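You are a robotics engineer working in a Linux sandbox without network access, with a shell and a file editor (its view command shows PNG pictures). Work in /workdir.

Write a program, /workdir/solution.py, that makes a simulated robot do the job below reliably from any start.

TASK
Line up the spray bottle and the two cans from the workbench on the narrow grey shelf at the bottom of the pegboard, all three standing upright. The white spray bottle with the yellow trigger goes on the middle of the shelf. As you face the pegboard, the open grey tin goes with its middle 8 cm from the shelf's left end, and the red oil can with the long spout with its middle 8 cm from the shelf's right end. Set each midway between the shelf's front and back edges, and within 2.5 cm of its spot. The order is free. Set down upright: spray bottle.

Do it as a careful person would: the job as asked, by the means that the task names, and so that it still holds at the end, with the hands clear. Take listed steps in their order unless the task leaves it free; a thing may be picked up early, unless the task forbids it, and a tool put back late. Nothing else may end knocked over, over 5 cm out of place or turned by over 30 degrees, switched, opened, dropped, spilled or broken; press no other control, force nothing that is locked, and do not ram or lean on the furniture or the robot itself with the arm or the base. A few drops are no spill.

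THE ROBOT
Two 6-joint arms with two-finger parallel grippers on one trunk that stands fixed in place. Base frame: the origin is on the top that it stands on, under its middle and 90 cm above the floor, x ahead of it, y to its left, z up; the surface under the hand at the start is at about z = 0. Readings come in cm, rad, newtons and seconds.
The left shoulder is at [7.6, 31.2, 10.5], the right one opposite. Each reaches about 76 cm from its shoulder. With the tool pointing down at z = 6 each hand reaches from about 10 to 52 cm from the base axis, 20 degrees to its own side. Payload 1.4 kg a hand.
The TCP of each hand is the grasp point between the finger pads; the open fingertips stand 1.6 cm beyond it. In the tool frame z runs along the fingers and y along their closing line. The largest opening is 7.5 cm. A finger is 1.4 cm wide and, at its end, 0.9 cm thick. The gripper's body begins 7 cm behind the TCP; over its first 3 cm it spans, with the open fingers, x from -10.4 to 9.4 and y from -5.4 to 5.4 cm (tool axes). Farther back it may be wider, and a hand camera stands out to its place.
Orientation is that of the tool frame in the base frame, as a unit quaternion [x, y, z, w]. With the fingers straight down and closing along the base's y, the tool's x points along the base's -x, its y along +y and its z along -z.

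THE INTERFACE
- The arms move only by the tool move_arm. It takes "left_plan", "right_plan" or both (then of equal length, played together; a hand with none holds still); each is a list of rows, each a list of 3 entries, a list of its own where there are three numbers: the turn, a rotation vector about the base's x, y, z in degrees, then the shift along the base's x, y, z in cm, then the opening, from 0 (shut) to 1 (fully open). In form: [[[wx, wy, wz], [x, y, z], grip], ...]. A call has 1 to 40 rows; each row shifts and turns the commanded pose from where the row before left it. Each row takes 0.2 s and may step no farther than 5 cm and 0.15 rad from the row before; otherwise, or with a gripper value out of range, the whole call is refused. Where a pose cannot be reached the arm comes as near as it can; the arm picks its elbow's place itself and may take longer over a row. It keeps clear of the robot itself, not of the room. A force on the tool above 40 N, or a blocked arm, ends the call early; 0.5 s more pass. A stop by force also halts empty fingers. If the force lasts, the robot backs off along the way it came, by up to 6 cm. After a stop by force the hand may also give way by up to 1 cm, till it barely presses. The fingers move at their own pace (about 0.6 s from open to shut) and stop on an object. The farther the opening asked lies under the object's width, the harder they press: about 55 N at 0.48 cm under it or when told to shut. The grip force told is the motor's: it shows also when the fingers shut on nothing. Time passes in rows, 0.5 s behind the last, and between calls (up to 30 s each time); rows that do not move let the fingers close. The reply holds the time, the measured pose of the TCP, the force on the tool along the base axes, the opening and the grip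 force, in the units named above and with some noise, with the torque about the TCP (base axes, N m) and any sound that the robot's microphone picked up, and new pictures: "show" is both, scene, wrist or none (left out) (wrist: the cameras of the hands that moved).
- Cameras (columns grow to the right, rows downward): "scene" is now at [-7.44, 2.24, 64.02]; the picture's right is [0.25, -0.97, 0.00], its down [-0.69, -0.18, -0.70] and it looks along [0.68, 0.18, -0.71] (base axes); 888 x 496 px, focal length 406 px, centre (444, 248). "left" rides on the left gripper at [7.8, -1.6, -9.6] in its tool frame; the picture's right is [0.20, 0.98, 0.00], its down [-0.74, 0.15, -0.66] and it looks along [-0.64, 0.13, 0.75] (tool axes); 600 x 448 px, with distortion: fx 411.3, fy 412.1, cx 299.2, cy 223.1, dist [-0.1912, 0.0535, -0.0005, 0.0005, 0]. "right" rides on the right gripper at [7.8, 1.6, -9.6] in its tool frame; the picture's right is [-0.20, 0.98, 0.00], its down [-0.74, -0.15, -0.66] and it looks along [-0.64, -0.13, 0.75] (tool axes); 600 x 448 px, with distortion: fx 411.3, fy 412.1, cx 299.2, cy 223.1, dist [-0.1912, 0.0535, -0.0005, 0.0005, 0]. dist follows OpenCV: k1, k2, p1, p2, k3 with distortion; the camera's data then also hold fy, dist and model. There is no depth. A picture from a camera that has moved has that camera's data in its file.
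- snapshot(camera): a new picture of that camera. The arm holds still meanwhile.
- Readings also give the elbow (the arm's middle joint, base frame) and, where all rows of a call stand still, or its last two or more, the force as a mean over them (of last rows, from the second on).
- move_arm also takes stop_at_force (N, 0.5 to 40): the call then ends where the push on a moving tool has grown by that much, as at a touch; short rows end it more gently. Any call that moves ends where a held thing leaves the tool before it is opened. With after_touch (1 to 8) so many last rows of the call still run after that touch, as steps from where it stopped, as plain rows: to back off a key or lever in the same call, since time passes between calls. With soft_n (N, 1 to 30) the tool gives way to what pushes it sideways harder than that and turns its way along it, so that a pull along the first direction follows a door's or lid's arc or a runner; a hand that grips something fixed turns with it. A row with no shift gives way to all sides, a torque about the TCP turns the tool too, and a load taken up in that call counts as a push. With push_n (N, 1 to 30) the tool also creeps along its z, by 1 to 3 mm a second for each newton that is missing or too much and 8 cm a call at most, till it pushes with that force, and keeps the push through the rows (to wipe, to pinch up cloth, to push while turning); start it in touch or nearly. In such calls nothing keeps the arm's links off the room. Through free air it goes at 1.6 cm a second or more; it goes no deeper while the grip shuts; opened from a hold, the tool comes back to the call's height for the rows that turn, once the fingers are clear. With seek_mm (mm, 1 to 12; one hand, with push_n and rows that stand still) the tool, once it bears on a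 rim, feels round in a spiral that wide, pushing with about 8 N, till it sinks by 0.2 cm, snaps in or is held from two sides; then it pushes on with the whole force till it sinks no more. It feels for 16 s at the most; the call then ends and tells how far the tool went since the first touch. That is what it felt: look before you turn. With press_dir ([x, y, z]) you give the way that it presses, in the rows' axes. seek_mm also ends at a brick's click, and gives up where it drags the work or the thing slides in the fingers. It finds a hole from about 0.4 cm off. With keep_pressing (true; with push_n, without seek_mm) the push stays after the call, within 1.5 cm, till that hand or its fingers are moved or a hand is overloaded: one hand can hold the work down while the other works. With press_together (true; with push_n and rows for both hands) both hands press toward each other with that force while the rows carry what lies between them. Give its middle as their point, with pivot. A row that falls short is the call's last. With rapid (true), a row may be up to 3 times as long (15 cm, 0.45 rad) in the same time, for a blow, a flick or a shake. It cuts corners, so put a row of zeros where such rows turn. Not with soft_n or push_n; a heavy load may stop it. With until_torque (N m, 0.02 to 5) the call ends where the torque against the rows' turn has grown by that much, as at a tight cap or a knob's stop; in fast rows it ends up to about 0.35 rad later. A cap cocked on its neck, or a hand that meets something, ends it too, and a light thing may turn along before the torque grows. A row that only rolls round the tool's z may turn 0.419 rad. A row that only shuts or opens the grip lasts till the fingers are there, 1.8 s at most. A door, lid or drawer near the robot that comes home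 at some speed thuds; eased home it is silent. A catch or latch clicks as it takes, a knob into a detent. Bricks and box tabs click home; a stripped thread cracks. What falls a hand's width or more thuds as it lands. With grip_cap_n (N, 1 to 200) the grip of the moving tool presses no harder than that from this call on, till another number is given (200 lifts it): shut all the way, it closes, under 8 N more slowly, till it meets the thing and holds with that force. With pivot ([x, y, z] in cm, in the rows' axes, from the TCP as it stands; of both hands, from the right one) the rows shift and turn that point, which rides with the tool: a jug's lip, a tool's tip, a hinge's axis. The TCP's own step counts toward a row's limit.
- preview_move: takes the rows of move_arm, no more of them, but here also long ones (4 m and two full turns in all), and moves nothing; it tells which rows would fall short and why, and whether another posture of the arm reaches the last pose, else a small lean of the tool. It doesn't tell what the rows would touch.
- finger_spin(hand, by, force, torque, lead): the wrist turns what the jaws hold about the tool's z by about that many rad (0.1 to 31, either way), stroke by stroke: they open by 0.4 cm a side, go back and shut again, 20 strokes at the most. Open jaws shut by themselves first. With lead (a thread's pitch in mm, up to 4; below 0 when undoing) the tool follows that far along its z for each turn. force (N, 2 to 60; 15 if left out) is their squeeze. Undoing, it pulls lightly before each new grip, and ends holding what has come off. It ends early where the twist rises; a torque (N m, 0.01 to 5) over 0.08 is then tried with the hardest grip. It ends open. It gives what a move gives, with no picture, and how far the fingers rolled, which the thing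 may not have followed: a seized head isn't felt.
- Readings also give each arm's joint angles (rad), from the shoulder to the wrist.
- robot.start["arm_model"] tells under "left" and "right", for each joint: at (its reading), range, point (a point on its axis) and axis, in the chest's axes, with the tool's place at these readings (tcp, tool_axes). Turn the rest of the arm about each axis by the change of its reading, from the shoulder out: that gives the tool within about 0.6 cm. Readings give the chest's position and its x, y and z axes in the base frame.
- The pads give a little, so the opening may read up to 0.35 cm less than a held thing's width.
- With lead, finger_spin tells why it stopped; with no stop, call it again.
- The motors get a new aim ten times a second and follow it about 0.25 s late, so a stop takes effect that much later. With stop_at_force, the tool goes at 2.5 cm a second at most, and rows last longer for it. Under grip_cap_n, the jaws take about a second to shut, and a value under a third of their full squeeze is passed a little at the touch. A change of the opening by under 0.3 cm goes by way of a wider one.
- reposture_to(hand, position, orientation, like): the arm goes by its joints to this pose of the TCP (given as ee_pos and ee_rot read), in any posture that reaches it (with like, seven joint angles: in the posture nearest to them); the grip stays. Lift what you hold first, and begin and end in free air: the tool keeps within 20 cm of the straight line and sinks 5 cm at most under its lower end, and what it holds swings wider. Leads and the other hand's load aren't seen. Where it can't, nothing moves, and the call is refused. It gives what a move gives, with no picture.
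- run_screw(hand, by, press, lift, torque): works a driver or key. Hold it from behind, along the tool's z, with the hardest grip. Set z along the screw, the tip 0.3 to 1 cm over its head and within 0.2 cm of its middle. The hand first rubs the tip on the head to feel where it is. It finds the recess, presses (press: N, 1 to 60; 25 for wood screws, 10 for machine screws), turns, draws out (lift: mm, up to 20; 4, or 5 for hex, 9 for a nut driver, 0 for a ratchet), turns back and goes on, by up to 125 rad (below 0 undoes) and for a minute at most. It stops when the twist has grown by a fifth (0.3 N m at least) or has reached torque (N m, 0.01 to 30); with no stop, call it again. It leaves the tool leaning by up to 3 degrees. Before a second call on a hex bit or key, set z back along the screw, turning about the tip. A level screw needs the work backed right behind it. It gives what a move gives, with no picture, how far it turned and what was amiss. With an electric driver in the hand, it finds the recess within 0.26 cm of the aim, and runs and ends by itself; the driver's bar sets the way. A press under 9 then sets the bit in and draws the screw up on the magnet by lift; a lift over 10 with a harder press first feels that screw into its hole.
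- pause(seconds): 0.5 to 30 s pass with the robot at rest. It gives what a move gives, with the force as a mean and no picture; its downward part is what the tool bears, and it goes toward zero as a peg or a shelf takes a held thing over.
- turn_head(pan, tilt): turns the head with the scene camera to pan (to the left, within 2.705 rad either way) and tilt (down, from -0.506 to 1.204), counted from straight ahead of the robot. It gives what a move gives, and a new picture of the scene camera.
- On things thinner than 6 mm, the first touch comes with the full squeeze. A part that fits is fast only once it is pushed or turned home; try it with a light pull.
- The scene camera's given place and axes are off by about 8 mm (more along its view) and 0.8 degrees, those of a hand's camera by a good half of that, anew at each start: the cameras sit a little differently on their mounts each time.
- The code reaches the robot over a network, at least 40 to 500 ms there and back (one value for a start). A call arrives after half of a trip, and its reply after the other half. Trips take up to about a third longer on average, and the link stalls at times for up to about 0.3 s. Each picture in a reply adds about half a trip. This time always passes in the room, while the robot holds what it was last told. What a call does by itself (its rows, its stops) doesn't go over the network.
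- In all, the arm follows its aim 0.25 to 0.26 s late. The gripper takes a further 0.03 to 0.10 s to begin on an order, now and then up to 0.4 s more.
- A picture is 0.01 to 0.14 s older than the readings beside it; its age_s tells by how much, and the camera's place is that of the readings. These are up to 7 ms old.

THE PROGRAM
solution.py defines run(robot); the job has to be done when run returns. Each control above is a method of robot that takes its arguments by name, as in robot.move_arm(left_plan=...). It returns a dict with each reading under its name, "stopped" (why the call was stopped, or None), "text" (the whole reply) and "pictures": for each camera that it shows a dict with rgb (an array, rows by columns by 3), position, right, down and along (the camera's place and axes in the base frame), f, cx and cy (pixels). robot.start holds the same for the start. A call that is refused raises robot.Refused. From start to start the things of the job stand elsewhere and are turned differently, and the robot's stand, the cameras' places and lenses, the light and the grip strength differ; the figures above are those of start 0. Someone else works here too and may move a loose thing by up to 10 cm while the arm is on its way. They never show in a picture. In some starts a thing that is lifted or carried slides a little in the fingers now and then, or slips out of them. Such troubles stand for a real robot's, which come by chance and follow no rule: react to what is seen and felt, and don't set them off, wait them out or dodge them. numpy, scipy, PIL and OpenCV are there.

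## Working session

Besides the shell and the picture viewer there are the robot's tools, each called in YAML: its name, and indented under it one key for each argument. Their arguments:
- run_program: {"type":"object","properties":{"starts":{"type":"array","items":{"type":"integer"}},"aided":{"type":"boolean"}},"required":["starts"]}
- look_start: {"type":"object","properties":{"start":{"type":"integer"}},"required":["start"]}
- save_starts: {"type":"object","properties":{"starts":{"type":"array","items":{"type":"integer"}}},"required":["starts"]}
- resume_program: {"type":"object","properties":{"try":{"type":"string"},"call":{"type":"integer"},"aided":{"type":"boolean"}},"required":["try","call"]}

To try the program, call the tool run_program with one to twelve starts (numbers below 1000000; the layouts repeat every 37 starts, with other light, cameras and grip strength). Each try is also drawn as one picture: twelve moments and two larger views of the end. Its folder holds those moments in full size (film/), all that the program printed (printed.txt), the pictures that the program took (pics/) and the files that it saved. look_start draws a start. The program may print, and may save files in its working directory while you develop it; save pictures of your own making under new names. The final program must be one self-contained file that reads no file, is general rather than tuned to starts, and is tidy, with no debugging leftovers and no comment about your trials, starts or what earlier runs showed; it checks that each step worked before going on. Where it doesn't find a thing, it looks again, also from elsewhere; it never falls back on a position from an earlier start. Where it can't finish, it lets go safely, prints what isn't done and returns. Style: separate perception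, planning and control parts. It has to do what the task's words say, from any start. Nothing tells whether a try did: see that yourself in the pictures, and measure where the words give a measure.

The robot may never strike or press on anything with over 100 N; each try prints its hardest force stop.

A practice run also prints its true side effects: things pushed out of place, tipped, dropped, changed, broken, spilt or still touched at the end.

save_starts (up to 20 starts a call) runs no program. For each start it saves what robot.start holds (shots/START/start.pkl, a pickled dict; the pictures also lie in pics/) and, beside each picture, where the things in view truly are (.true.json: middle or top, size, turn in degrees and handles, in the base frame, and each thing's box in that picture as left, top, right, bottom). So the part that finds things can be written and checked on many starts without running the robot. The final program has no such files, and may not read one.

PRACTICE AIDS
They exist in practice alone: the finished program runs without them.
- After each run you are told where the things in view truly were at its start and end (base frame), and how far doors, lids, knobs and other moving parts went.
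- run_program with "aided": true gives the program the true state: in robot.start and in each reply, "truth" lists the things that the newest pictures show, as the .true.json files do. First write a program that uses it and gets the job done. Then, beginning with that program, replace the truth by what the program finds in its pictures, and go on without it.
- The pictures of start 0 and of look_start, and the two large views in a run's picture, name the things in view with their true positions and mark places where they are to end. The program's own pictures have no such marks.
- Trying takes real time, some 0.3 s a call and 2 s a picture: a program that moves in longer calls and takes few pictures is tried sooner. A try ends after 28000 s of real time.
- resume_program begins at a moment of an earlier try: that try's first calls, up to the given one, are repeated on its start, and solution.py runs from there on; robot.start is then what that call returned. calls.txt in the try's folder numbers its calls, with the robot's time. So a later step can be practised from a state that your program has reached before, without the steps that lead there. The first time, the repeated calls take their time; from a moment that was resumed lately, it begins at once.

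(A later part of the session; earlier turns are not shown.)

```bash
cd /workdir; cat parts/22_fit.py
```

```text
# ---- Outlines ------------------------------------------------------------------

COLOURS = ("red", "yellow", "white", "grey", "hollow", "steel", "dark")
Outline = namedtuple("Outline", "points normals depths colours weights length")
Fit = namedtuple("Fit", "pose quality seen")
NO_FIT = Fit(np.eye(4), 0.0, 0.0)


def ramp(values, zero, one):
    return np.clip((values - zero) / (one - zero), 0, 1)


def board_white(view, camera):
    """The colour of the board beside the holes that show, for a camera posed in the board frame."""
    columns, rows = np.mgrid[1:HOLE_COLUMNS - 2, 5:HOLE_ROWS - 2]
    dots, seen = probe_holes(view, camera, columns, rows)
    pixels = view.project(on_board(hole_place(columns + 0.5, rows + 0.5)), camera)
    values = sample(view.rgb, pixels)[seen & (dots > 0.7) & view.shows(pixels)]
    values = values[values.max(1) < 254]
    if len(values) < 30:
        return None
    bright = values.mean(1)
    return np.median(values[bright >= np.percentile(bright, 40)], axis=0)


def colour_likeness(rgb, white, leeway):
    """How much each pixel looks like each of the COLOURS, from 0 to 1, with some leeway for the light."""
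    red, green, blue = np.moveaxis(np.log((rgb + 8) / (white + 8)), -1, 0)
    light, warm, yellow = (red + green + blue) / 3, red - green, green - blue
    tint = np.abs(warm + yellow - 0.03) - 0.15 * leeway
    neutral, dim = ramp(tint, 0.24, 0.12), ramp(light - leeway, -0.05, -0.35)
    likeness = {"red": ramp(warm - yellow + 0.2 * leeway, 0.1, 0.4),
                "yellow": ramp(yellow - warm + 0.3 * leeway, 0.2, 0.5),
                "white": neutral * ramp(light + leeway, -0.9, -0.4),
                "grey": neutral * dim * ramp(light, -1.9, -1.4),
                "hollow": neutral * dim,
                "steel": ramp(tint, 0.4, 0.2),
                "dark": ramp(light, -0.5, -0.9)}
    return np.stack([likeness[colour] for colour in COLOURS], -1)


def outline(parts, pose, view, count=120):
    """Points of a shape, in its own frame, that lie on the borders of its colours in a view."""
    eye = apply(inverse(pose), view.pose[:3, 3])[0]
    parts = [part for part in parts if len(part.rings) > 1 or part.rings[0, 0, 2] < eye[2]]
    parts.sort(key=lambda part: -np.linalg.norm(part.rings.mean((0, 1)) - eye))
    corners = [part.rings.reshape(-1, 3) for part in parts]
    ahead = unit(sum(unit(points - eye).mean(0) for points in corners))
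    right = unit(np.cross(ahead, [0.01, 0.02, 1]))
    axes = np.c_[right, np.cross(ahead, right), ahead]

    def flatten(points):
        local = (points - eye) @ axes
        return (local[:, :2] / np.maximum(local[:, 2:], 0.2 * np.linalg.norm(local, axis=1, keepdims=True))
                ).astype(np.float32)

    # Paint the parts from back to front, as seen by a camera that faces the shape.
    rims = [points[cv2.convexHull(flatten(points), returnPoints=False)[:, 0]] for points in corners]
    hulls = [flatten(rim) for rim in rims]
    low, zoom = np.vstack(hulls).min(0), 480 / np.ptp(np.vstack(hulls), axis=0).max()
    canvas = np.full((500, 500), -1, np.int8)
    for part, hull in zip(parts, hulls):
        cv2.fillConvexPoly(canvas, np.rint(((hull - low) * zoom + 10) * 8).astype(np.int32),
                           COLOURS.index(part.colour), shift=3)
    spacing = sum(cv2.arcLength(hull, True) for hull in hulls) / (6 * count)
    rows = []
    for part, rim, hull in zip(parts, rims, hulls):
        sides, colour = np.roll(hull, -1, axis=0) - hull, COLOURS.index(part.colour)
        way = np.r_[0, np.cumsum(np.linalg.norm(sides, axis=1))]
        stops = np.arange(min(spacing, way[-1]) / 2, way[-1], spacing)
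        side = np.searchsorted(way, stops) - 1
        along = (np.roll(rim, -1, axis=0) - rim)[side]
        points = rim[side] + ((stops - way[side]) / np.diff(way)[side])[:, None] * along
        spots, outward = (flatten(points) - low) * zoom + 10, unit(sides[side][:, ::-1] * [1, -1])
        inside, outside = (canvas[tuple(np.rint(spots + step * outward).astype(int).clip(0, 499).T[::-1])]
                           for step in (-1.0, 3.0))
        depth = view.focal[0] * min(cv2.minAreaRect(hull)[1]) / 2
        rows.append(np.c_[points, along, np.tile([depth, colour], (len(points), 1))]
                    [(inside == colour) & (outside != colour)])
    rows = np.vstack(rows)

    # Keep an even sample of those in and around the picture.
    pixels = view.project(apply(pose, rows[:, :3]))
    near = np.flatnonzero((np.abs(pixels - view.centre) < view.centre + 40).all(1))
    kept = near[::max(1, len(near) // count)] if len(near) else np.arange(1)
    weights = np.where(rows[:, 7] < 2, 2.0, 1.0)
    share = weights[near].sum() / weights.sum()
    rows, pixels, weights = rows[kept], pixels[kept], weights[kept]
    along = view.project(apply(pose, rows[:, :3] + 0.01 * rows[:, 3:6])) - pixels
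    return Outline(rows[:, :3], unit(along[:, ::-1] * [1, -1]), rows[:, 6], rows[:, 7].astype(int),
                   share * weights / weights.sum(), len(near) * spacing * view.focal[0])


class Gauge:
    """Measures how well outlines lie on the edges of one view."""

    def __init__(self, view, white, leeway=0.0):
        self.view, self.white, self.leeway = view, white.astype(np.float32), leeway
        self.free, self.levels = view.free, {}

    def without(self, hulls):
        """A gauge that is blind behind the hulls of some sets of points."""
        gauge = copy.copy(self)
        gauge.free = self.free.copy()
        for points in hulls:
            self.view.hide(points, 0.25, gauge.free)
        return gauge

    def level(self, blur):
        if blur not in self.levels:
            rgb = cv2.GaussianBlur(self.view.rgb, (0, 0), 0.5 * blur)
            self.levels[blur] = rgb, colour_likeness(rgb, self.white, self.leeway)
        return self.levels[blur]

    def edges(self, shape, pixels, blur, gap):
        """Contrast across the outline at the pixels, and how well the colour inside it suits."""
        rgb, likeness = self.level(blur)
        step = np.minimum(gap, np.maximum(shape.depths, 0.6))[:, None] * shape.normals
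        inside, outside = sample(rgb, pixels - step), sample(rgb, pixels + gap * shape.normals)
        change = inside - outside
        grey = change.mean(-1, keepdims=True)
        contrast = np.linalg.norm(grey + 2.5 * (change - grey), axis=-1) / self.white.mean()
        deeper = pixels - np.minimum(blur + 1.0, shape.depths)[:, None] * shape.normals
        spots = np.rint(deeper).astype(int).clip(0, np.array(rgb.shape[1::-1]) - 1)
        return contrast, likeness[spots[..., 1], spots[..., 0], shape.colours]

    def shows(self, pixels):
        return sample(self.free, pixels) > 0.99

    def support(self, shape, poses, blur):
        """For each pose: the outline's weighted agreement with the picture, and the weight in sight."""
        pixels = self.view.project(apply(poses, shape.points))
        contrast, suits = self.edges(shape, pixels, blur, blur)
        seen = self.shows(pixels) * shape.weights
        return (seen * suits * contrast ** 2 / (contrast ** 2 + 0.012)).sum(-1), seen.sum(-1)

    def matches(self, shape, pose, reach):
        """The best edge within reach of each outline point: its pixel and how far to trust it."""
        offsets = np.arange(-reach, reach + 0.01, 0.5)
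        pixels = self.view.project(apply(pose, shape.points))
        contrast, suits = self.edges(shape, pixels + offsets[:, None, None] * shape.normals, 1.2, 0.8)
        strength = contrast * (suits + 0.05)
        peak = np.argmax(strength * np.exp(-0.5 * (offsets[:, None] / reach) ** 2), axis=0)
        near = np.abs(offsets[:, None] - offsets[peak]) <= 1.0
        mass = near * contrast ** 3 + 1e-9
        found = pixels + ((offsets[:, None] * mass).sum(0) / mass.sum(0))[:, None] * shape.normals
        best = strength[peak, np.arange(len(peak))]
        return found, self.shows(pixels) * self.shows(found) * best ** 2 / (best ** 2 + 0.005)


def merit(support, seen):
    return support - 0.4 * seen


def worth(fit):
    return merit(fit.quality * fit.seen, fit.seen)


def vary(anchor, steps):
    """Rigid motions by steps that are given in the anchor's frame."""
    motion = shift(steps[..., :3])
    motion[..., :3, :3] = Rotation.from_rotvec(steps[..., 3:]).as_matrix()
    return anchor @ motion @ inverse(anchor)


def judge(parts, pose, gauges):
    """How well a shape at a pose agrees with the views, and how much of it they show."""
    support, seen = np.sum([gauge.support(outline(parts, pose, gauge.view), pose, 1.6)
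                            for gauge in gauges], axis=0)
    return Fit(pose, support / max(seen, 1e-6), seen)


def fit_shape(parts, guess, gauges, spread, anchor=None):
    """Fit a shape whose pose is known to within a spread, given in the anchor's frame."""
    anchor, spread = guess if anchor is None else anchor, np.asarray(spread, float)
    rng = np.random.default_rng(0)
    free = np.flatnonzero(spread)
    basis = np.diag(spread)[free]

    def posed(values):
        return vary(anchor, values @ basis) @ guess

    # First close in by trying poses, on pictures that are blurred less and less.
    mean, scatter = np.zeros(len(free)), 1.4 * np.eye(len(free))
    for count in (1200, 500, 400, 300, 300):
        trials = mean + rng.normal(size=(count, len(free))) @ scatter
        poses, scores = posed(trials), -0.004 * (trials ** 2).sum(1)
        for gauge in gauges:
            shape = outline(parts, posed(mean), gauge.view, 70)
            sway = gauge.view.project(apply(poses[:40], shape.points)).std(0).mean()
            blur = next(blur for blur in (8, 5, 3, 1.6) if blur < max(sway / 3, 2))
            scores += merit(*gauge.support(shape, poses, blur))
        best = trials[np.argsort(-scores)[:12]]
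        mean = np.average(best, axis=0, weights=np.arange(12, 0, -1) ** 2)
        scatter = np.linalg.cholesky(np.cov(best.T).reshape(scatter.shape) + 0.06 * scatter.T @ scatter).T

    # Then pull the outline onto the nearest edges.
    for reach in (4.0, 3.0, 2.5, 2.0):
        poses = posed(mean + 0.01 * np.vstack([np.zeros(len(free)), np.eye(len(free))]))
        slopes, misses, trusts = [], [], []
        for gauge in gauges:
            shape = outline(parts, poses[0], gauge.view, 240)
            found, trust = gauge.matches(shape, poses[0], reach)
            off = ((found - gauge.view.project(apply(poses, shape.points))) * shape.normals).sum(-1)
            slopes.append((off[0] - off[1:]).T / 0.01)
            misses.append(off[0])
            # Errors of the model are shared by many points, so a view's weight is limited.
            trusts.append(trust * min(0.25, 8.0 / (trust.sum() + 1e-6)))
        slopes, misses, trusts = np.vstack(slopes), np.concatenate(misses), np.concatenate(trusts)
        step = np.zeros(len(free))
        for _ in range(5):
            weights = trusts / (1 + ((misses - slopes @ step) / (0.4 * reach)) ** 2)
            step = np.linalg.solve(slopes.T * weights @ slopes + np.eye(len(free)),
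                                   slopes.T * weights @ misses - mean)
        mean = mean + step
    return judge(parts, posed(mean), gauges)


def best_turn(parts, pose, gauges):
    """The pose turned about its upright axis so that the most of the parts' outline lies on edges."""
    def evidence(pose):
        shapes = [outline(parts, pose, gauge.view, 60) for gauge in gauges]
        return sum(np.sqrt(shape.length) * merit(*gauge.support(shape, pose, 1.6))
                   for gauge, shape in zip(gauges, shapes))

    return max(pose @ turn(2, deg(np.arange(0, 360, 6))), key=evidence)


def likely_places(parts, stances, places, gauge, count, blur=3):
    """Of all stances at all places, a few distinct poses that suit a view best."""
    tiles = np.unique(np.floor(places[:, :2] / 15), axis=0, return_inverse=True)[1].ravel()
    poses, scores = [], []
    for tile in range(tiles.max() + 1):
        here = places[tiles == tile]
        for stance in stances:
            shape = outline(parts, shift(here.mean(0)) @ stance, gauge.view, 50)
            trials = shift(here) @ stance
            score = merit(*gauge.support(shape, trials, blur))
            poses.append(trials[np.argsort(-score)[:5]])
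            scores.append(-np.sort(-score)[:5])
    poses = np.concatenate(poses)[np.argsort(-np.concatenate(scores))]
    chosen = []
    while len(poses) and len(chosen) < count:
        chosen.append(poses[0])
        other_stance = np.abs(poses[:, 2, :3] - poses[0, 2, :3]).max(1) > 0.5
        poses = poses[other_stance | (distance(poses, poses[0]) > 3)]
    return chosen
```

```bash
cd /workdir; cat parts/40_hand.py parts/50_job.py; cat dev/lg.py; cat dev/spy.py; cat mk.sh
```

```text
# =============================================================================
# Control
# =============================================================================

class Mishap(Exception):
    """A step did not work."""


class Hand:
    """Moves the working arm through true poses and keeps its latest readings."""

    MOST_ROWS = 40
    FRICTION, MOST_LEAD, MOST_LAG = deg(1.5), deg(3.0), 4.5

    def __init__(self, robot, arm):
        self.robot, self.arm = robot, arm
        self.reading = dict(robot.start)
        self.command = arm.read_pose(self.reading)
        self.opening, self.weight = FULL_OPENING, 0.0
        # The joints come to rest short of their command, which therefore lies this much beyond.
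        self.lead = np.zeros(6)
        self.adrift = False         # whether the robot's own command may differ from the reckoned one

    def sensed(self, name):
        return self.reading[f"{self.arm.side}_{name}"]

    @property
    def pose(self):
        return self.arm.true_pose(self.arm.read_pose(self.reading))

    @property
    def out_of_reach(self):
        return "out of reach" in self.reading["text"]

    def bear(self, weight):
        self.weight, self.lead = weight, np.zeros(6)

    def aims(self, poses):
        """The joint angles to ask for, so that the tool with its load truly comes to the poses."""
        joints = self.arm.joints_for(poses)[0]
        return joints - self.arm.sag(joints, self.weight) + self.lead

    def play(self, commands, **options):
        """Send commanded poses as rows."""
        for first in range(0, len(commands), self.MOST_ROWS):
            batch = [self.command, *commands[first:first + self.MOST_ROWS]]
            rows = [[np.degrees(step[3:]).tolist(), step[:3].tolist(), self.opening / FULL_OPENING]
                    for step in map(difference, batch[1:], batch)]
            try:
                self.reading.update(self.robot.move_arm(**{self.arm.side + "_plan": rows}, **options))
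            except self.robot.Refused as refusal:
                raise Mishap(f"a move was refused ({refusal})") from refusal
            # After a call that ends early, the rows go on from where the arm has got to.
            self.adrift |= self.out_of_reach
            early = self.reading["stopped"] or self.out_of_reach
            self.command = self.arm.read_pose(self.reading) if early else batch[-1]
            lag = difference(batch[-1], self.arm.frames(self.aims(self.pose))[-1])
            if self.reading["stopped"] or np.linalg.norm(lag * METRIC) > self.MOST_LAG:
                self.lead = np.zeros(6)
                raise Mishap(f"a move ended early ({self.reading['stopped'] or 'the arm fell short'})")

    def follow(self, route, pace, **options):
        """Go through tool poses, easing in and out, at up to pace cm a row."""
        route = np.array([self.pose, *route])
        steps = np.array(list(map(difference, route[1:], route)))
        way = np.r_[0, np.cumsum(np.linalg.norm(steps * METRIC, axis=1) + 1e-6)]
        lag = self.arm.solve(self.command)[0] - self.aims(self.pose)
        count = int((way[-1] + 30 * np.linalg.norm(lag)) / pace) + 3
        speed = np.minimum(np.minimum(np.arange(count) + 0.5, count - 0.5 - np.arange(count)), 2.5)
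        shares = np.cumsum(speed) / speed.sum()
        stops = np.interp(shares * way[-1], way, np.arange(len(way)))
        begun = np.minimum(stops.astype(int), len(steps) - 1)
        poses = np.array([nudge(route[k], (stop - k) * steps[k]) for k, stop in zip(begun, stops)])
        self.play(self.arm.frames(self.aims(poses) + np.outer(1 - shares, lag))[-1], **options)

    def trim_command(self):
        """Correct the reckoned command: in free air it lies no farther off than friction explains."""
        rest = self.aims(self.pose) - self.lead
        lag = np.clip(self.arm.solve(self.command)[0] - rest, -self.FRICTION, self.FRICTION)
        self.command, self.adrift = self.arm.frames(rest + lag)[-1], self.out_of_reach

    def settle(self, pose, tolerance):
        """Make up for what the joints' friction leaves."""
        for _ in range(3):
            if np.linalg.norm(difference(pose, self.pose) * METRIC * [1, 1, 1, 0.6, 0.6, 0.6]) < tolerance:
                return
            miss = self.arm.joints_for(pose)[0] - self.arm.joints_for(self.pose)[0]
            self.lead = np.clip(self.lead + 0.8 * miss, -self.MOST_LEAD, self.MOST_LEAD)
            step = difference(self.arm.frames(self.aims(pose))[-1], self.command)
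            self.play([nudge(self.command, share * step) for share in (0.4, 0.8, 1.0)])

    def move(self, pose, pace, tolerance):
        self.follow([pose], pace)
        if self.adrift:
            self.trim_command()
        self.settle(pose, tolerance)

    def set_opening(self, opening):
        self.opening = opening
        self.play([self.command] * 2)

    def look(self, cameras):
        self.play([self.command], show=cameras)
        return self.reading


HEAD_POSES = [(0.35, 0.7), (0.35, 1.1), (0.35, 0.45), (0.7, 0.7), (0.0, 0.7), (-0.4, 0.8)]
MOST_STEPS, MOST_MISHAPS, MOST_DELIVERIES = 50, 14, 6
LEG_STEPS = 11


class Job:
    """Fetches one thing after the other, and looks again after every step."""

    def __init__(self, robot):
        self.robot, self.world = robot, World(robot.start)
        self.hand = Hand(robot, self.world.arm)
        self.transfer = None        # the transfer under way
        self.deliveries = 0         # how often the hand has set out with its present grip
        self.grip = None            # the tool's pose in the frame of the thing that it holds
        self.way_out = None         # where the tool goes straight to before it is free to travel

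    # ---- Looking -----------------------------------------------------------------

    def turn_head(self, pan, tilt):
        self.hand.reading.update(self.robot.turn_head(pan=pan, tilt=tilt))
        return self.world.head_gauge(self.hand.reading)

    def find_board(self):
        if not any(self.turn_head(*pose) for pose in HEAD_POSES):
            raise Mishap("the pegboard was not found")

    def check_things(self, gauge):
        """Make sure that the things which are not in the hand still stand as they did."""
        before = {thing: pose for thing, pose in self.world.poses.items()
                  if self.grip is None or thing is not self.transfer.thing}
        self.world.update([gauge], before)
        for thing, pose in before.items():
            if thing not in self.world.poses or distance(pose, self.world.poses[thing]) > 1.2:
                raise Mishap(f"the {thing.name} is not where it was thought to be")

    def check_grip(self, gauges):
        """Find how the thing lies in the fingers now.  True if it has slid enough to matter."""
        thing, before = self.transfer.thing, self.grip
        if self.hand.sensed("grip_width") < 0.15:
            self.grip = None
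            self.hand.bear(0.0)
            self.world.let_fall(thing)
            raise Mishap(f"the {thing.name} is not in the fingers")
        if self.world.tool_doubt(self.hand.reading)[:3].max() > 0.35:
            gauges = gauges[:1]
        fit = self.world.sight_held(thing, self.grip, gauges, self.hand.reading)
        self.grip = inverse(fit.pose) @ self.hand.pose
        self.world.poses[thing] = fit.pose
        slide = np.abs(apply(inverse(before), thing.outline) - apply(inverse(self.grip), thing.outline)).max()
        return slide > 1.5 or secure(thing, before) != secure(thing, self.grip)

    def sight(self, rest, gauge):
        """Where the thing to be taken stands, as the hand camera sees it."""
        fit = self.world.sight(self.transfer.thing, rest, gauge, self.hand.reading)
        if fit.quality < POOR_FIT or fit.seen < 0.12:
            raise Mishap(f"the hand camera does not show the {self.transfer.thing.name}")
        return fit.pose

    def look(self):
        """Look with both cameras; the hand's picture tells where the tool truly is."""
        if self.world.mount is None:
            return [None, self.world.head_gauge(self.hand.look("scene"))]
        reading = self.hand.look("both")
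        return [self.world.hand_gauge(reading), self.world.head_gauge(reading)]

    def watch(self):
        """Look, and give up the present plan if anything has moved."""
        gauges = self.look()
        if self.grip is not None and self.check_grip(gauges):
            raise Mishap(f"the {self.transfer.thing.name} has slid in the fingers")
        self.check_things(gauges[1])
        return gauges

    def survey(self):
        """Go to a lookout and find the things from there; if need be, from other places too."""
        unseen = list(THINGS)
        for lookout in look_poses(self.world):
            self.travel(lookout, self.rise())
            if self.world.mount is None:
                self.world.calibrate_mount(self.hand.look("wrist"))
            self.world.recount_holes()
            unseen = self.world.update(self.look()[1:], unseen, thorough=True)
            if not unseen:
                return
        for pose in HEAD_POSES[1:]:
            unseen = self.world.update([self.turn_head(*pose)], unseen, thorough=True)
            if not unseen:
                break
        self.turn_head(*HEAD_POSES[0])

    # ---- Moving ------------------------------------------------------------------

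    def back_out(self):
        if self.way_out is not None:
            way_out, self.way_out = self.way_out, None
            self.hand.move(way_out, 0.7, 0.5)

    def rise(self):
        """Take the empty hand above whatever may stand unseen.  Gives the height that it clears."""
        self.back_out()
        way = plan_rise(Space(self.world, self.hand.opening), self.hand.pose, BOTTLE.height)
        if way is None:
            return 0.0
        if len(way) > 1:
            self.hand.follow(way[1:], 1.2)
        return BOTTLE.height

    def travel(self, goal, floor=0.0):
        """Go to a pose by a planned route, and look after every leg of it."""
        self.back_out()
        if self.grip is None:
            route = plan_route(Space(self.world, self.hand.opening, floor=floor), self.hand.pose, goal)
        else:
            space = Space(self.world, self.transfer.hold.width, self.transfer.thing)
            route = plan_route(space, self.hand.pose, goal, inverse(self.grip))
        if not route:
            raise Mishap("no free way was found")
        for count, leg in enumerate(np.array_split(route, len(route) // LEG_STEPS + 1)):
            if count:
                self.watch()
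            self.hand.follow(leg, 2.0 if self.grip is None else 1.5)
            self.hand.trim_command()
            self.hand.settle(leg[-1], 0.8)

    def pick(self):
        """Come to the thing, steering by the hand camera, and grip it."""
        world, hand, (_, thing, hold, grasp, _) = self.world, self.hand, self.transfer
        rest = world.poses[thing]
        world.vain_grasps.append(rest @ grasp)
        hand.set_opening(opening_at(hold, rest))
        entry = best_entries(Space(world, hand.opening, thing), rest[None], (rest @ grasp)[None])[0][0]
        self.travel(entry)
        approach = entry[:3, 3] - (rest @ grasp)[:3, 3]
        rest = self.sight(rest, self.watch()[0])
        for share in (1.0, 0.5, 0.0):
            for _ in range(3):
                self.way_out = shift(approach) @ rest @ grasp
                hand.move(shift(share * approach) @ rest @ grasp, 0.8, 0.2)
                if share < 1:
                    rest = self.sight(rest, world.hand_gauge(hand.look("wrist")))
                if distance(shift(share * approach) @ rest @ grasp, hand.pose) < 0.3 + 0.4 * share:
                    break
        if distance(rest @ grasp, hand.pose) > 0.8:
            raise Mishap(f"the hand does not get to the {thing.name}")
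        self.grip = inverse(rest) @ hand.pose
        hand.set_opening(0.0)
        self.check_grip([world.hand_gauge(hand.look("wrist"))])
        world.vain_grasps.clear()
        self.way_out = None
        hand.bear(thing.weight)
        hand.move(raised(world, world.poses[thing]) @ self.grip, 0.6, 0.4)

    def deliver(self):
        """Carry the held thing to its place, or else to the bench, set it down and let go."""
        world, hand, (_, thing, hold, _, _) = self.world, self.hand, self.transfer
        no_rest = Mishap(f"the {thing.name} cannot be set down as it is held")
        self.check_grip(self.look())
        rest, stance = plan_delivery(world, self.transfer, self.grip)
        if rest is None:
            raise no_rest
        spot = spot_under(rest)
        self.travel(standing_off(world, rest) @ self.grip)
        self.watch()
        for stage in (standing_off, raised, hovering):
            for _ in range(4):
                if distance(stage(world, rest), world.poses[thing]) < (0.3 if stage is hovering else 0.7):
                    break
                rest = plan_rest(world, hold, self.grip, spot, stance, rest @ self.grip)
                if rest is None:
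                    raise no_rest
                hand.move(stage(world, rest) @ self.grip, 0.6, 0.2)
                self.check_grip(self.look())
            self.way_out = None if stage is standing_off else raised(world, rest) @ self.grip
        if self.touch_down(rest) > 0.9:
            # It may sit on the lip, which it is clear of a little nearer to the board.
            rest = shift(0.8 * on_shelf(rest) * world.board[:3, 0]) @ rest
            hand.bear(thing.weight)
            hand.move(raised(world, rest) @ self.grip, 0.6, 0.3)
            if self.touch_down(rest) > 1.6:
                hand.bear(thing.weight)
                raise Mishap(f"the {thing.name} has not come down flat")
        self.release()

    def touch_down(self, rest):
        """Lower the held thing to a resting pose.  Gives how far above that its foot has stayed."""
        thing, hand = self.transfer.thing, self.hand
        hand.follow([rest @ self.grip], 0.4)
        hand.bear(0.0)
        hand.follow([shift(-0.3 * UP) @ rest @ self.grip], 0.4)
        self.check_grip(self.look())
        foot = thing.parts[0].rings[0]
        return (apply(self.world.poses[thing], foot) - apply(rest, foot))[:, 2].max()

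    def lower_in_place(self):
        """As a last resort, lower the held thing straight down till it bears, and let go."""
        thing = self.transfer.thing
        lowest = apply(self.hand.pose @ inverse(self.grip), thing.points)[:, 2].min()
        self.world.let_fall(thing)
        drop = lowest - surface_under(self.world.poses[thing])[2, 3]
        with suppress(Mishap):
            self.hand.follow([shift(-drop * UP) @ self.hand.pose], 0.5, stop_at_force=20)
        self.hand.bear(0.0)
        self.release()

    def release(self):
        world, hand, thing = self.world, self.hand, self.transfer.thing
        rest = world.settled(thing, world.poses[thing])
        hand.set_opening(opening_at(self.transfer.hold, rest))
        self.grip, world.poses[thing] = None, rest
        self.way_out = best_entries(Space(world, hand.opening, thing), rest[None], hand.pose[None])[0][0]

    def put_away(self):
        """Set down on the bench what the hand holds, or else where it is."""
        spots = bench_spots(self.world)
        nearest = spots[np.argmin(distance(spots, self.hand.pose))]
        self.transfer = self.transfer._replace(target=nearest @ turn(2, heading(self.transfer.target)))
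        with suppress(Mishap):
            self.deliver()
        if self.grip is not None:
            self.lower_in_place()

    def advance(self):
        """Do the next transfer, or the rest of the present one.  False if nothing is left to do."""
        if self.grip is None:
            self.survey()
            things = [thing for thing in THINGS if not in_place(self.world, thing)]
            if not things:
                return False
            found = [thing for thing in things if thing in self.world.poses]
            self.transfer, self.deliveries = choose_transfer(self.world, found), 0
            if self.transfer is None:
                raise Mishap("what is left is out of sight or out of reach")
            self.pick()
        self.deliveries += 1
        if self.deliveries > MOST_DELIVERIES:
            self.put_away()
        else:
            self.deliver()
        return True

    def run(self):
        self.find_board()
        mishaps = 0
        for _ in range(MOST_STEPS):
            try:
                if not self.advance():
                    return
                mishaps = 0
            except Mishap as mishap:
                print(f"Looking again: {mishap}.")
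                mishaps += 1
                if mishaps == MOST_MISHAPS:
                    break
        if self.grip is not None:
            self.put_away()
        self.survey()


def run(robot):
    job = Job(robot)
    try:
        job.run()
    except Mishap as mishap:
        print(f"Stopped: {mishap}.")
    for thing in THINGS:
        if not in_place(job.world, thing):
            print(f"Not done: the {thing.name} does not stand on its spot.")
from w import *
from mont_ import mont
np.set_printoptions(suppress=True,precision=2,linewidth=200)
D=np.array([1,1,1,57.3,57.3,57.3]); BY={t.name:t for t in THINGS}; TN={x:n for n,x in NAMES.items()}
def load(name):
    L=pickle.load(open(f'/workdir/runs/{name}/log.pkl','rb')); F={c:sorted(glob.glob(f'/workdir/runs/{name}/pics/*_{c}.png')) for c in ('left','right','scene')}
    for e in L:
        for c,p in e['reply']['pictures'].items(): p['file']=F[c].pop(0) if F[c] else None
    return L
def reading(name,e):
    r=dict(e['reply']); r['pictures']={c:dict(p,rgb=cv2.imread(p['file'])[...,::-1]) for c,p in r['pictures'].items()}
    return r
def world_at(L,e):
    w=World(L[0]['reply']); w.board=e['board']; w.mount=e['mount']; w.arm.error=e['error'].copy(); w.arm_covariance=e['cov'].copy(); w.poses={BY[n]:P for n,P in e['poses'].items()}
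    return w
def show(v,gamma=0.7): return np.ascontiguousarray((255*(v.rgb/255)**gamma).astype(np.uint8)[...,::-1])
def dots(im,px,c=(0,255,0),r=1):
    for q in px:
        if np.abs(q).max()<5000: cv2.circle(im,tuple(q.round().astype(int).tolist()),r,c,-1)
def co(P):
    c=tool_coords(P); c[3:]=np.degrees(c[3:]); return c.round(1)


# ---- dev: logging
import pickle, time, sys, traceback
_NAMES={'nut tin':TIN,'degreaser spray bottle':BOTTLE,'oil can':OIL_CAN}
_out=open('log.txt','w'); _log=[]; _S={'truth':{},'n':0,'job':None}
def _say(*a): print(*a,file=_out,flush=True)
def _co(P):
    c=tool_coords(P); c[3:]=np.degrees(c[3:]); return c.round(1)
def _where():
    f=sys._getframe(2); names=[]
    while f:
        if isinstance(f.f_locals.get('self'),Job): names.append(f.f_code.co_name+':%d'%f.f_lineno)
        f=f.f_back
    return '/'.join(n.split(':')[0] for n in names[::-1][1:])
def _note(r):
    for x in r.get('truth') or []: _S['truth'][x['name']]=dict(x,n=_S['n'])
class _Spy:
    def __init__(s,robot): s.r=robot; s.start=robot.start; s.Refused=robot.Refused; _note(robot.start); s.keep('start',{},robot.start,'')
    def keep(s,name,k,r,tag):
        j=_S['job']; slim={a:b for a,b in r.items() if a not in('pictures','text')}
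        slim['pictures']={c:{a:b for a,b in p.items() if a!='rgb'} for c,p in r.get('pictures',{}).items()}
        st={} if j is None else dict(command=j.hand.command,lead=j.hand.lead,weight=j.hand.weight,opening=j.hand.opening,error=j.world.arm.error.copy(),mount=j.world.mount,board=j.world.board,grip=j.grip,thing=j.transfer and j.transfer.thing.name,grasp=j.transfer and j.transfer.grasp,poses={t.name:P for t,P in j.world.poses.items()},cov=j.world.arm_covariance.copy())
        _log.append(dict(n=_S['n'],tag=tag,call=name,rows=len(k.get('left_plan',[])),reply=slim,truth=dict(_S['truth']),**st))
    def __getattr__(s,n):
        def f(**k):
            r=getattr(s.r,n)(**k); _S['n']+=1; _note(r); tag=_where(); s.keep(n,k,r,tag); j=_S['job']
            snd=[l for l in r['text'].split('\n') if 'sound' in l or 'heard' in l or 'out of reach' in l]
            P=j.world.tool(r)
            _say(_S['n'],'t%.0f'%r['t'],tag,'rows',len(k.get('left_plan',[])),k.get('show',''),_co(P),'w',r['left_grip_width'],'lead',np.degrees(j.hand.lead).round(1),'F',np.round(r['left_contact_force']),r['stopped'] or '',*snd)
            return r
        return f
def _vs(th,P):
    t=_S['truth'].get([n for n,x in _NAMES.items() if x is th][0]); sh=_S['truth'].get('pegboard shelf'); b=_S['job'].world.board
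    if t is None: return ''
    c=apply(P,np.array([-.8*(th is BOTTLE),0,th.height/2]))[0]
    off=0 if sh is None else np.r_[b[:2,3]-np.array(sh['top'][:2])-[5,0],0]
    return 'err %s tilt %.1f/%d yaw %.0f true %s%s'%((c-off-t['centre']).round(2),np.degrees(lean(P)),t['tilt'],np.degrees(wrap(heading(P)-deg(t['yaw']))),t['centre'],'' if t['n']==_S['n'] else ' OLD')
def _wrap(cls,name,show):
    old=getattr(cls,name)
    def new(self,*a,**k):
        t0=time.time(); r=old(self,*a,**k); s=show(self,a,r)
        if s: _say('     ',name,s,'%.1fs'%(time.time()-t0))
        return r
    setattr(cls,name,new)
_fit=lambda w,a,f:'%s q%.2f s%.2f %s'%(a[0].name[:3],f.quality,f.seen,_vs(a[0],f.pose))
_wrap(World,'sight',_fit); _wrap(World,'search',lambda w,a,f:_fit(w,a,f) if a[2] or f.quality>.6 and f.seen>.5 else '')
_wrap(World,'sight_held',lambda w,a,f:_fit(w,a,f)+' ng%d grip %s'%(len(a[2]),(difference(inverse(f.pose)@w.tool(a[3]),_S['job'].transfer.grasp)*[1,1,1,57.3,57.3,57.3]).round(1)))
_wrap(World,'fit_resting',lambda w,a,f:_fit(w,a,f) if a[3]==0.4 and (f.quality<0.7 or f.seen<.5) else '')
_wrap(World,'hand_gauge',lambda w,a,g:'holes %d doubt %s'%(_S['holes'],(w.tool_doubt(a[0])*[1,1,1,57.3,57.3,57.3]).round(1)))
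_reg=register
def register(*a):
    r=_reg(*a); _S['holes']=0 if r is None else r[2]; return r
_choose=choose_transfer
def choose_transfer(w,things):
    p=_choose(w,things)
    if p: _say('== transfer',p.thing.name,'cost %.0f'%p.cost,_co(w.poses[p.thing]@p.grasp),'->',_co(p.target@p.grasp))
    return p
_print=print
def print(*a,**k):
    _print(*a,**k)
    if not k: _say('!!',*a)
_init=Job.__init__
def _new_init(self,robot): _init(self,robot); _S['job']=self
Job.__init__=_new_init
_run=run
def run(robot):
    np.set_printoptions(suppress=True,precision=2,linewidth=200)
    try: _run(_Spy(robot))
    except Exception: _say(traceback.format_exc()); raise
    finally: pickle.dump(_log,open('log.pkl','wb'))
#!/bin/sh
cd /workdir; cat parts/*.py "$@" > solution.py; OMP_NUM_THREADS=1 python -c "import solution"; rm -rf __pycache__
```

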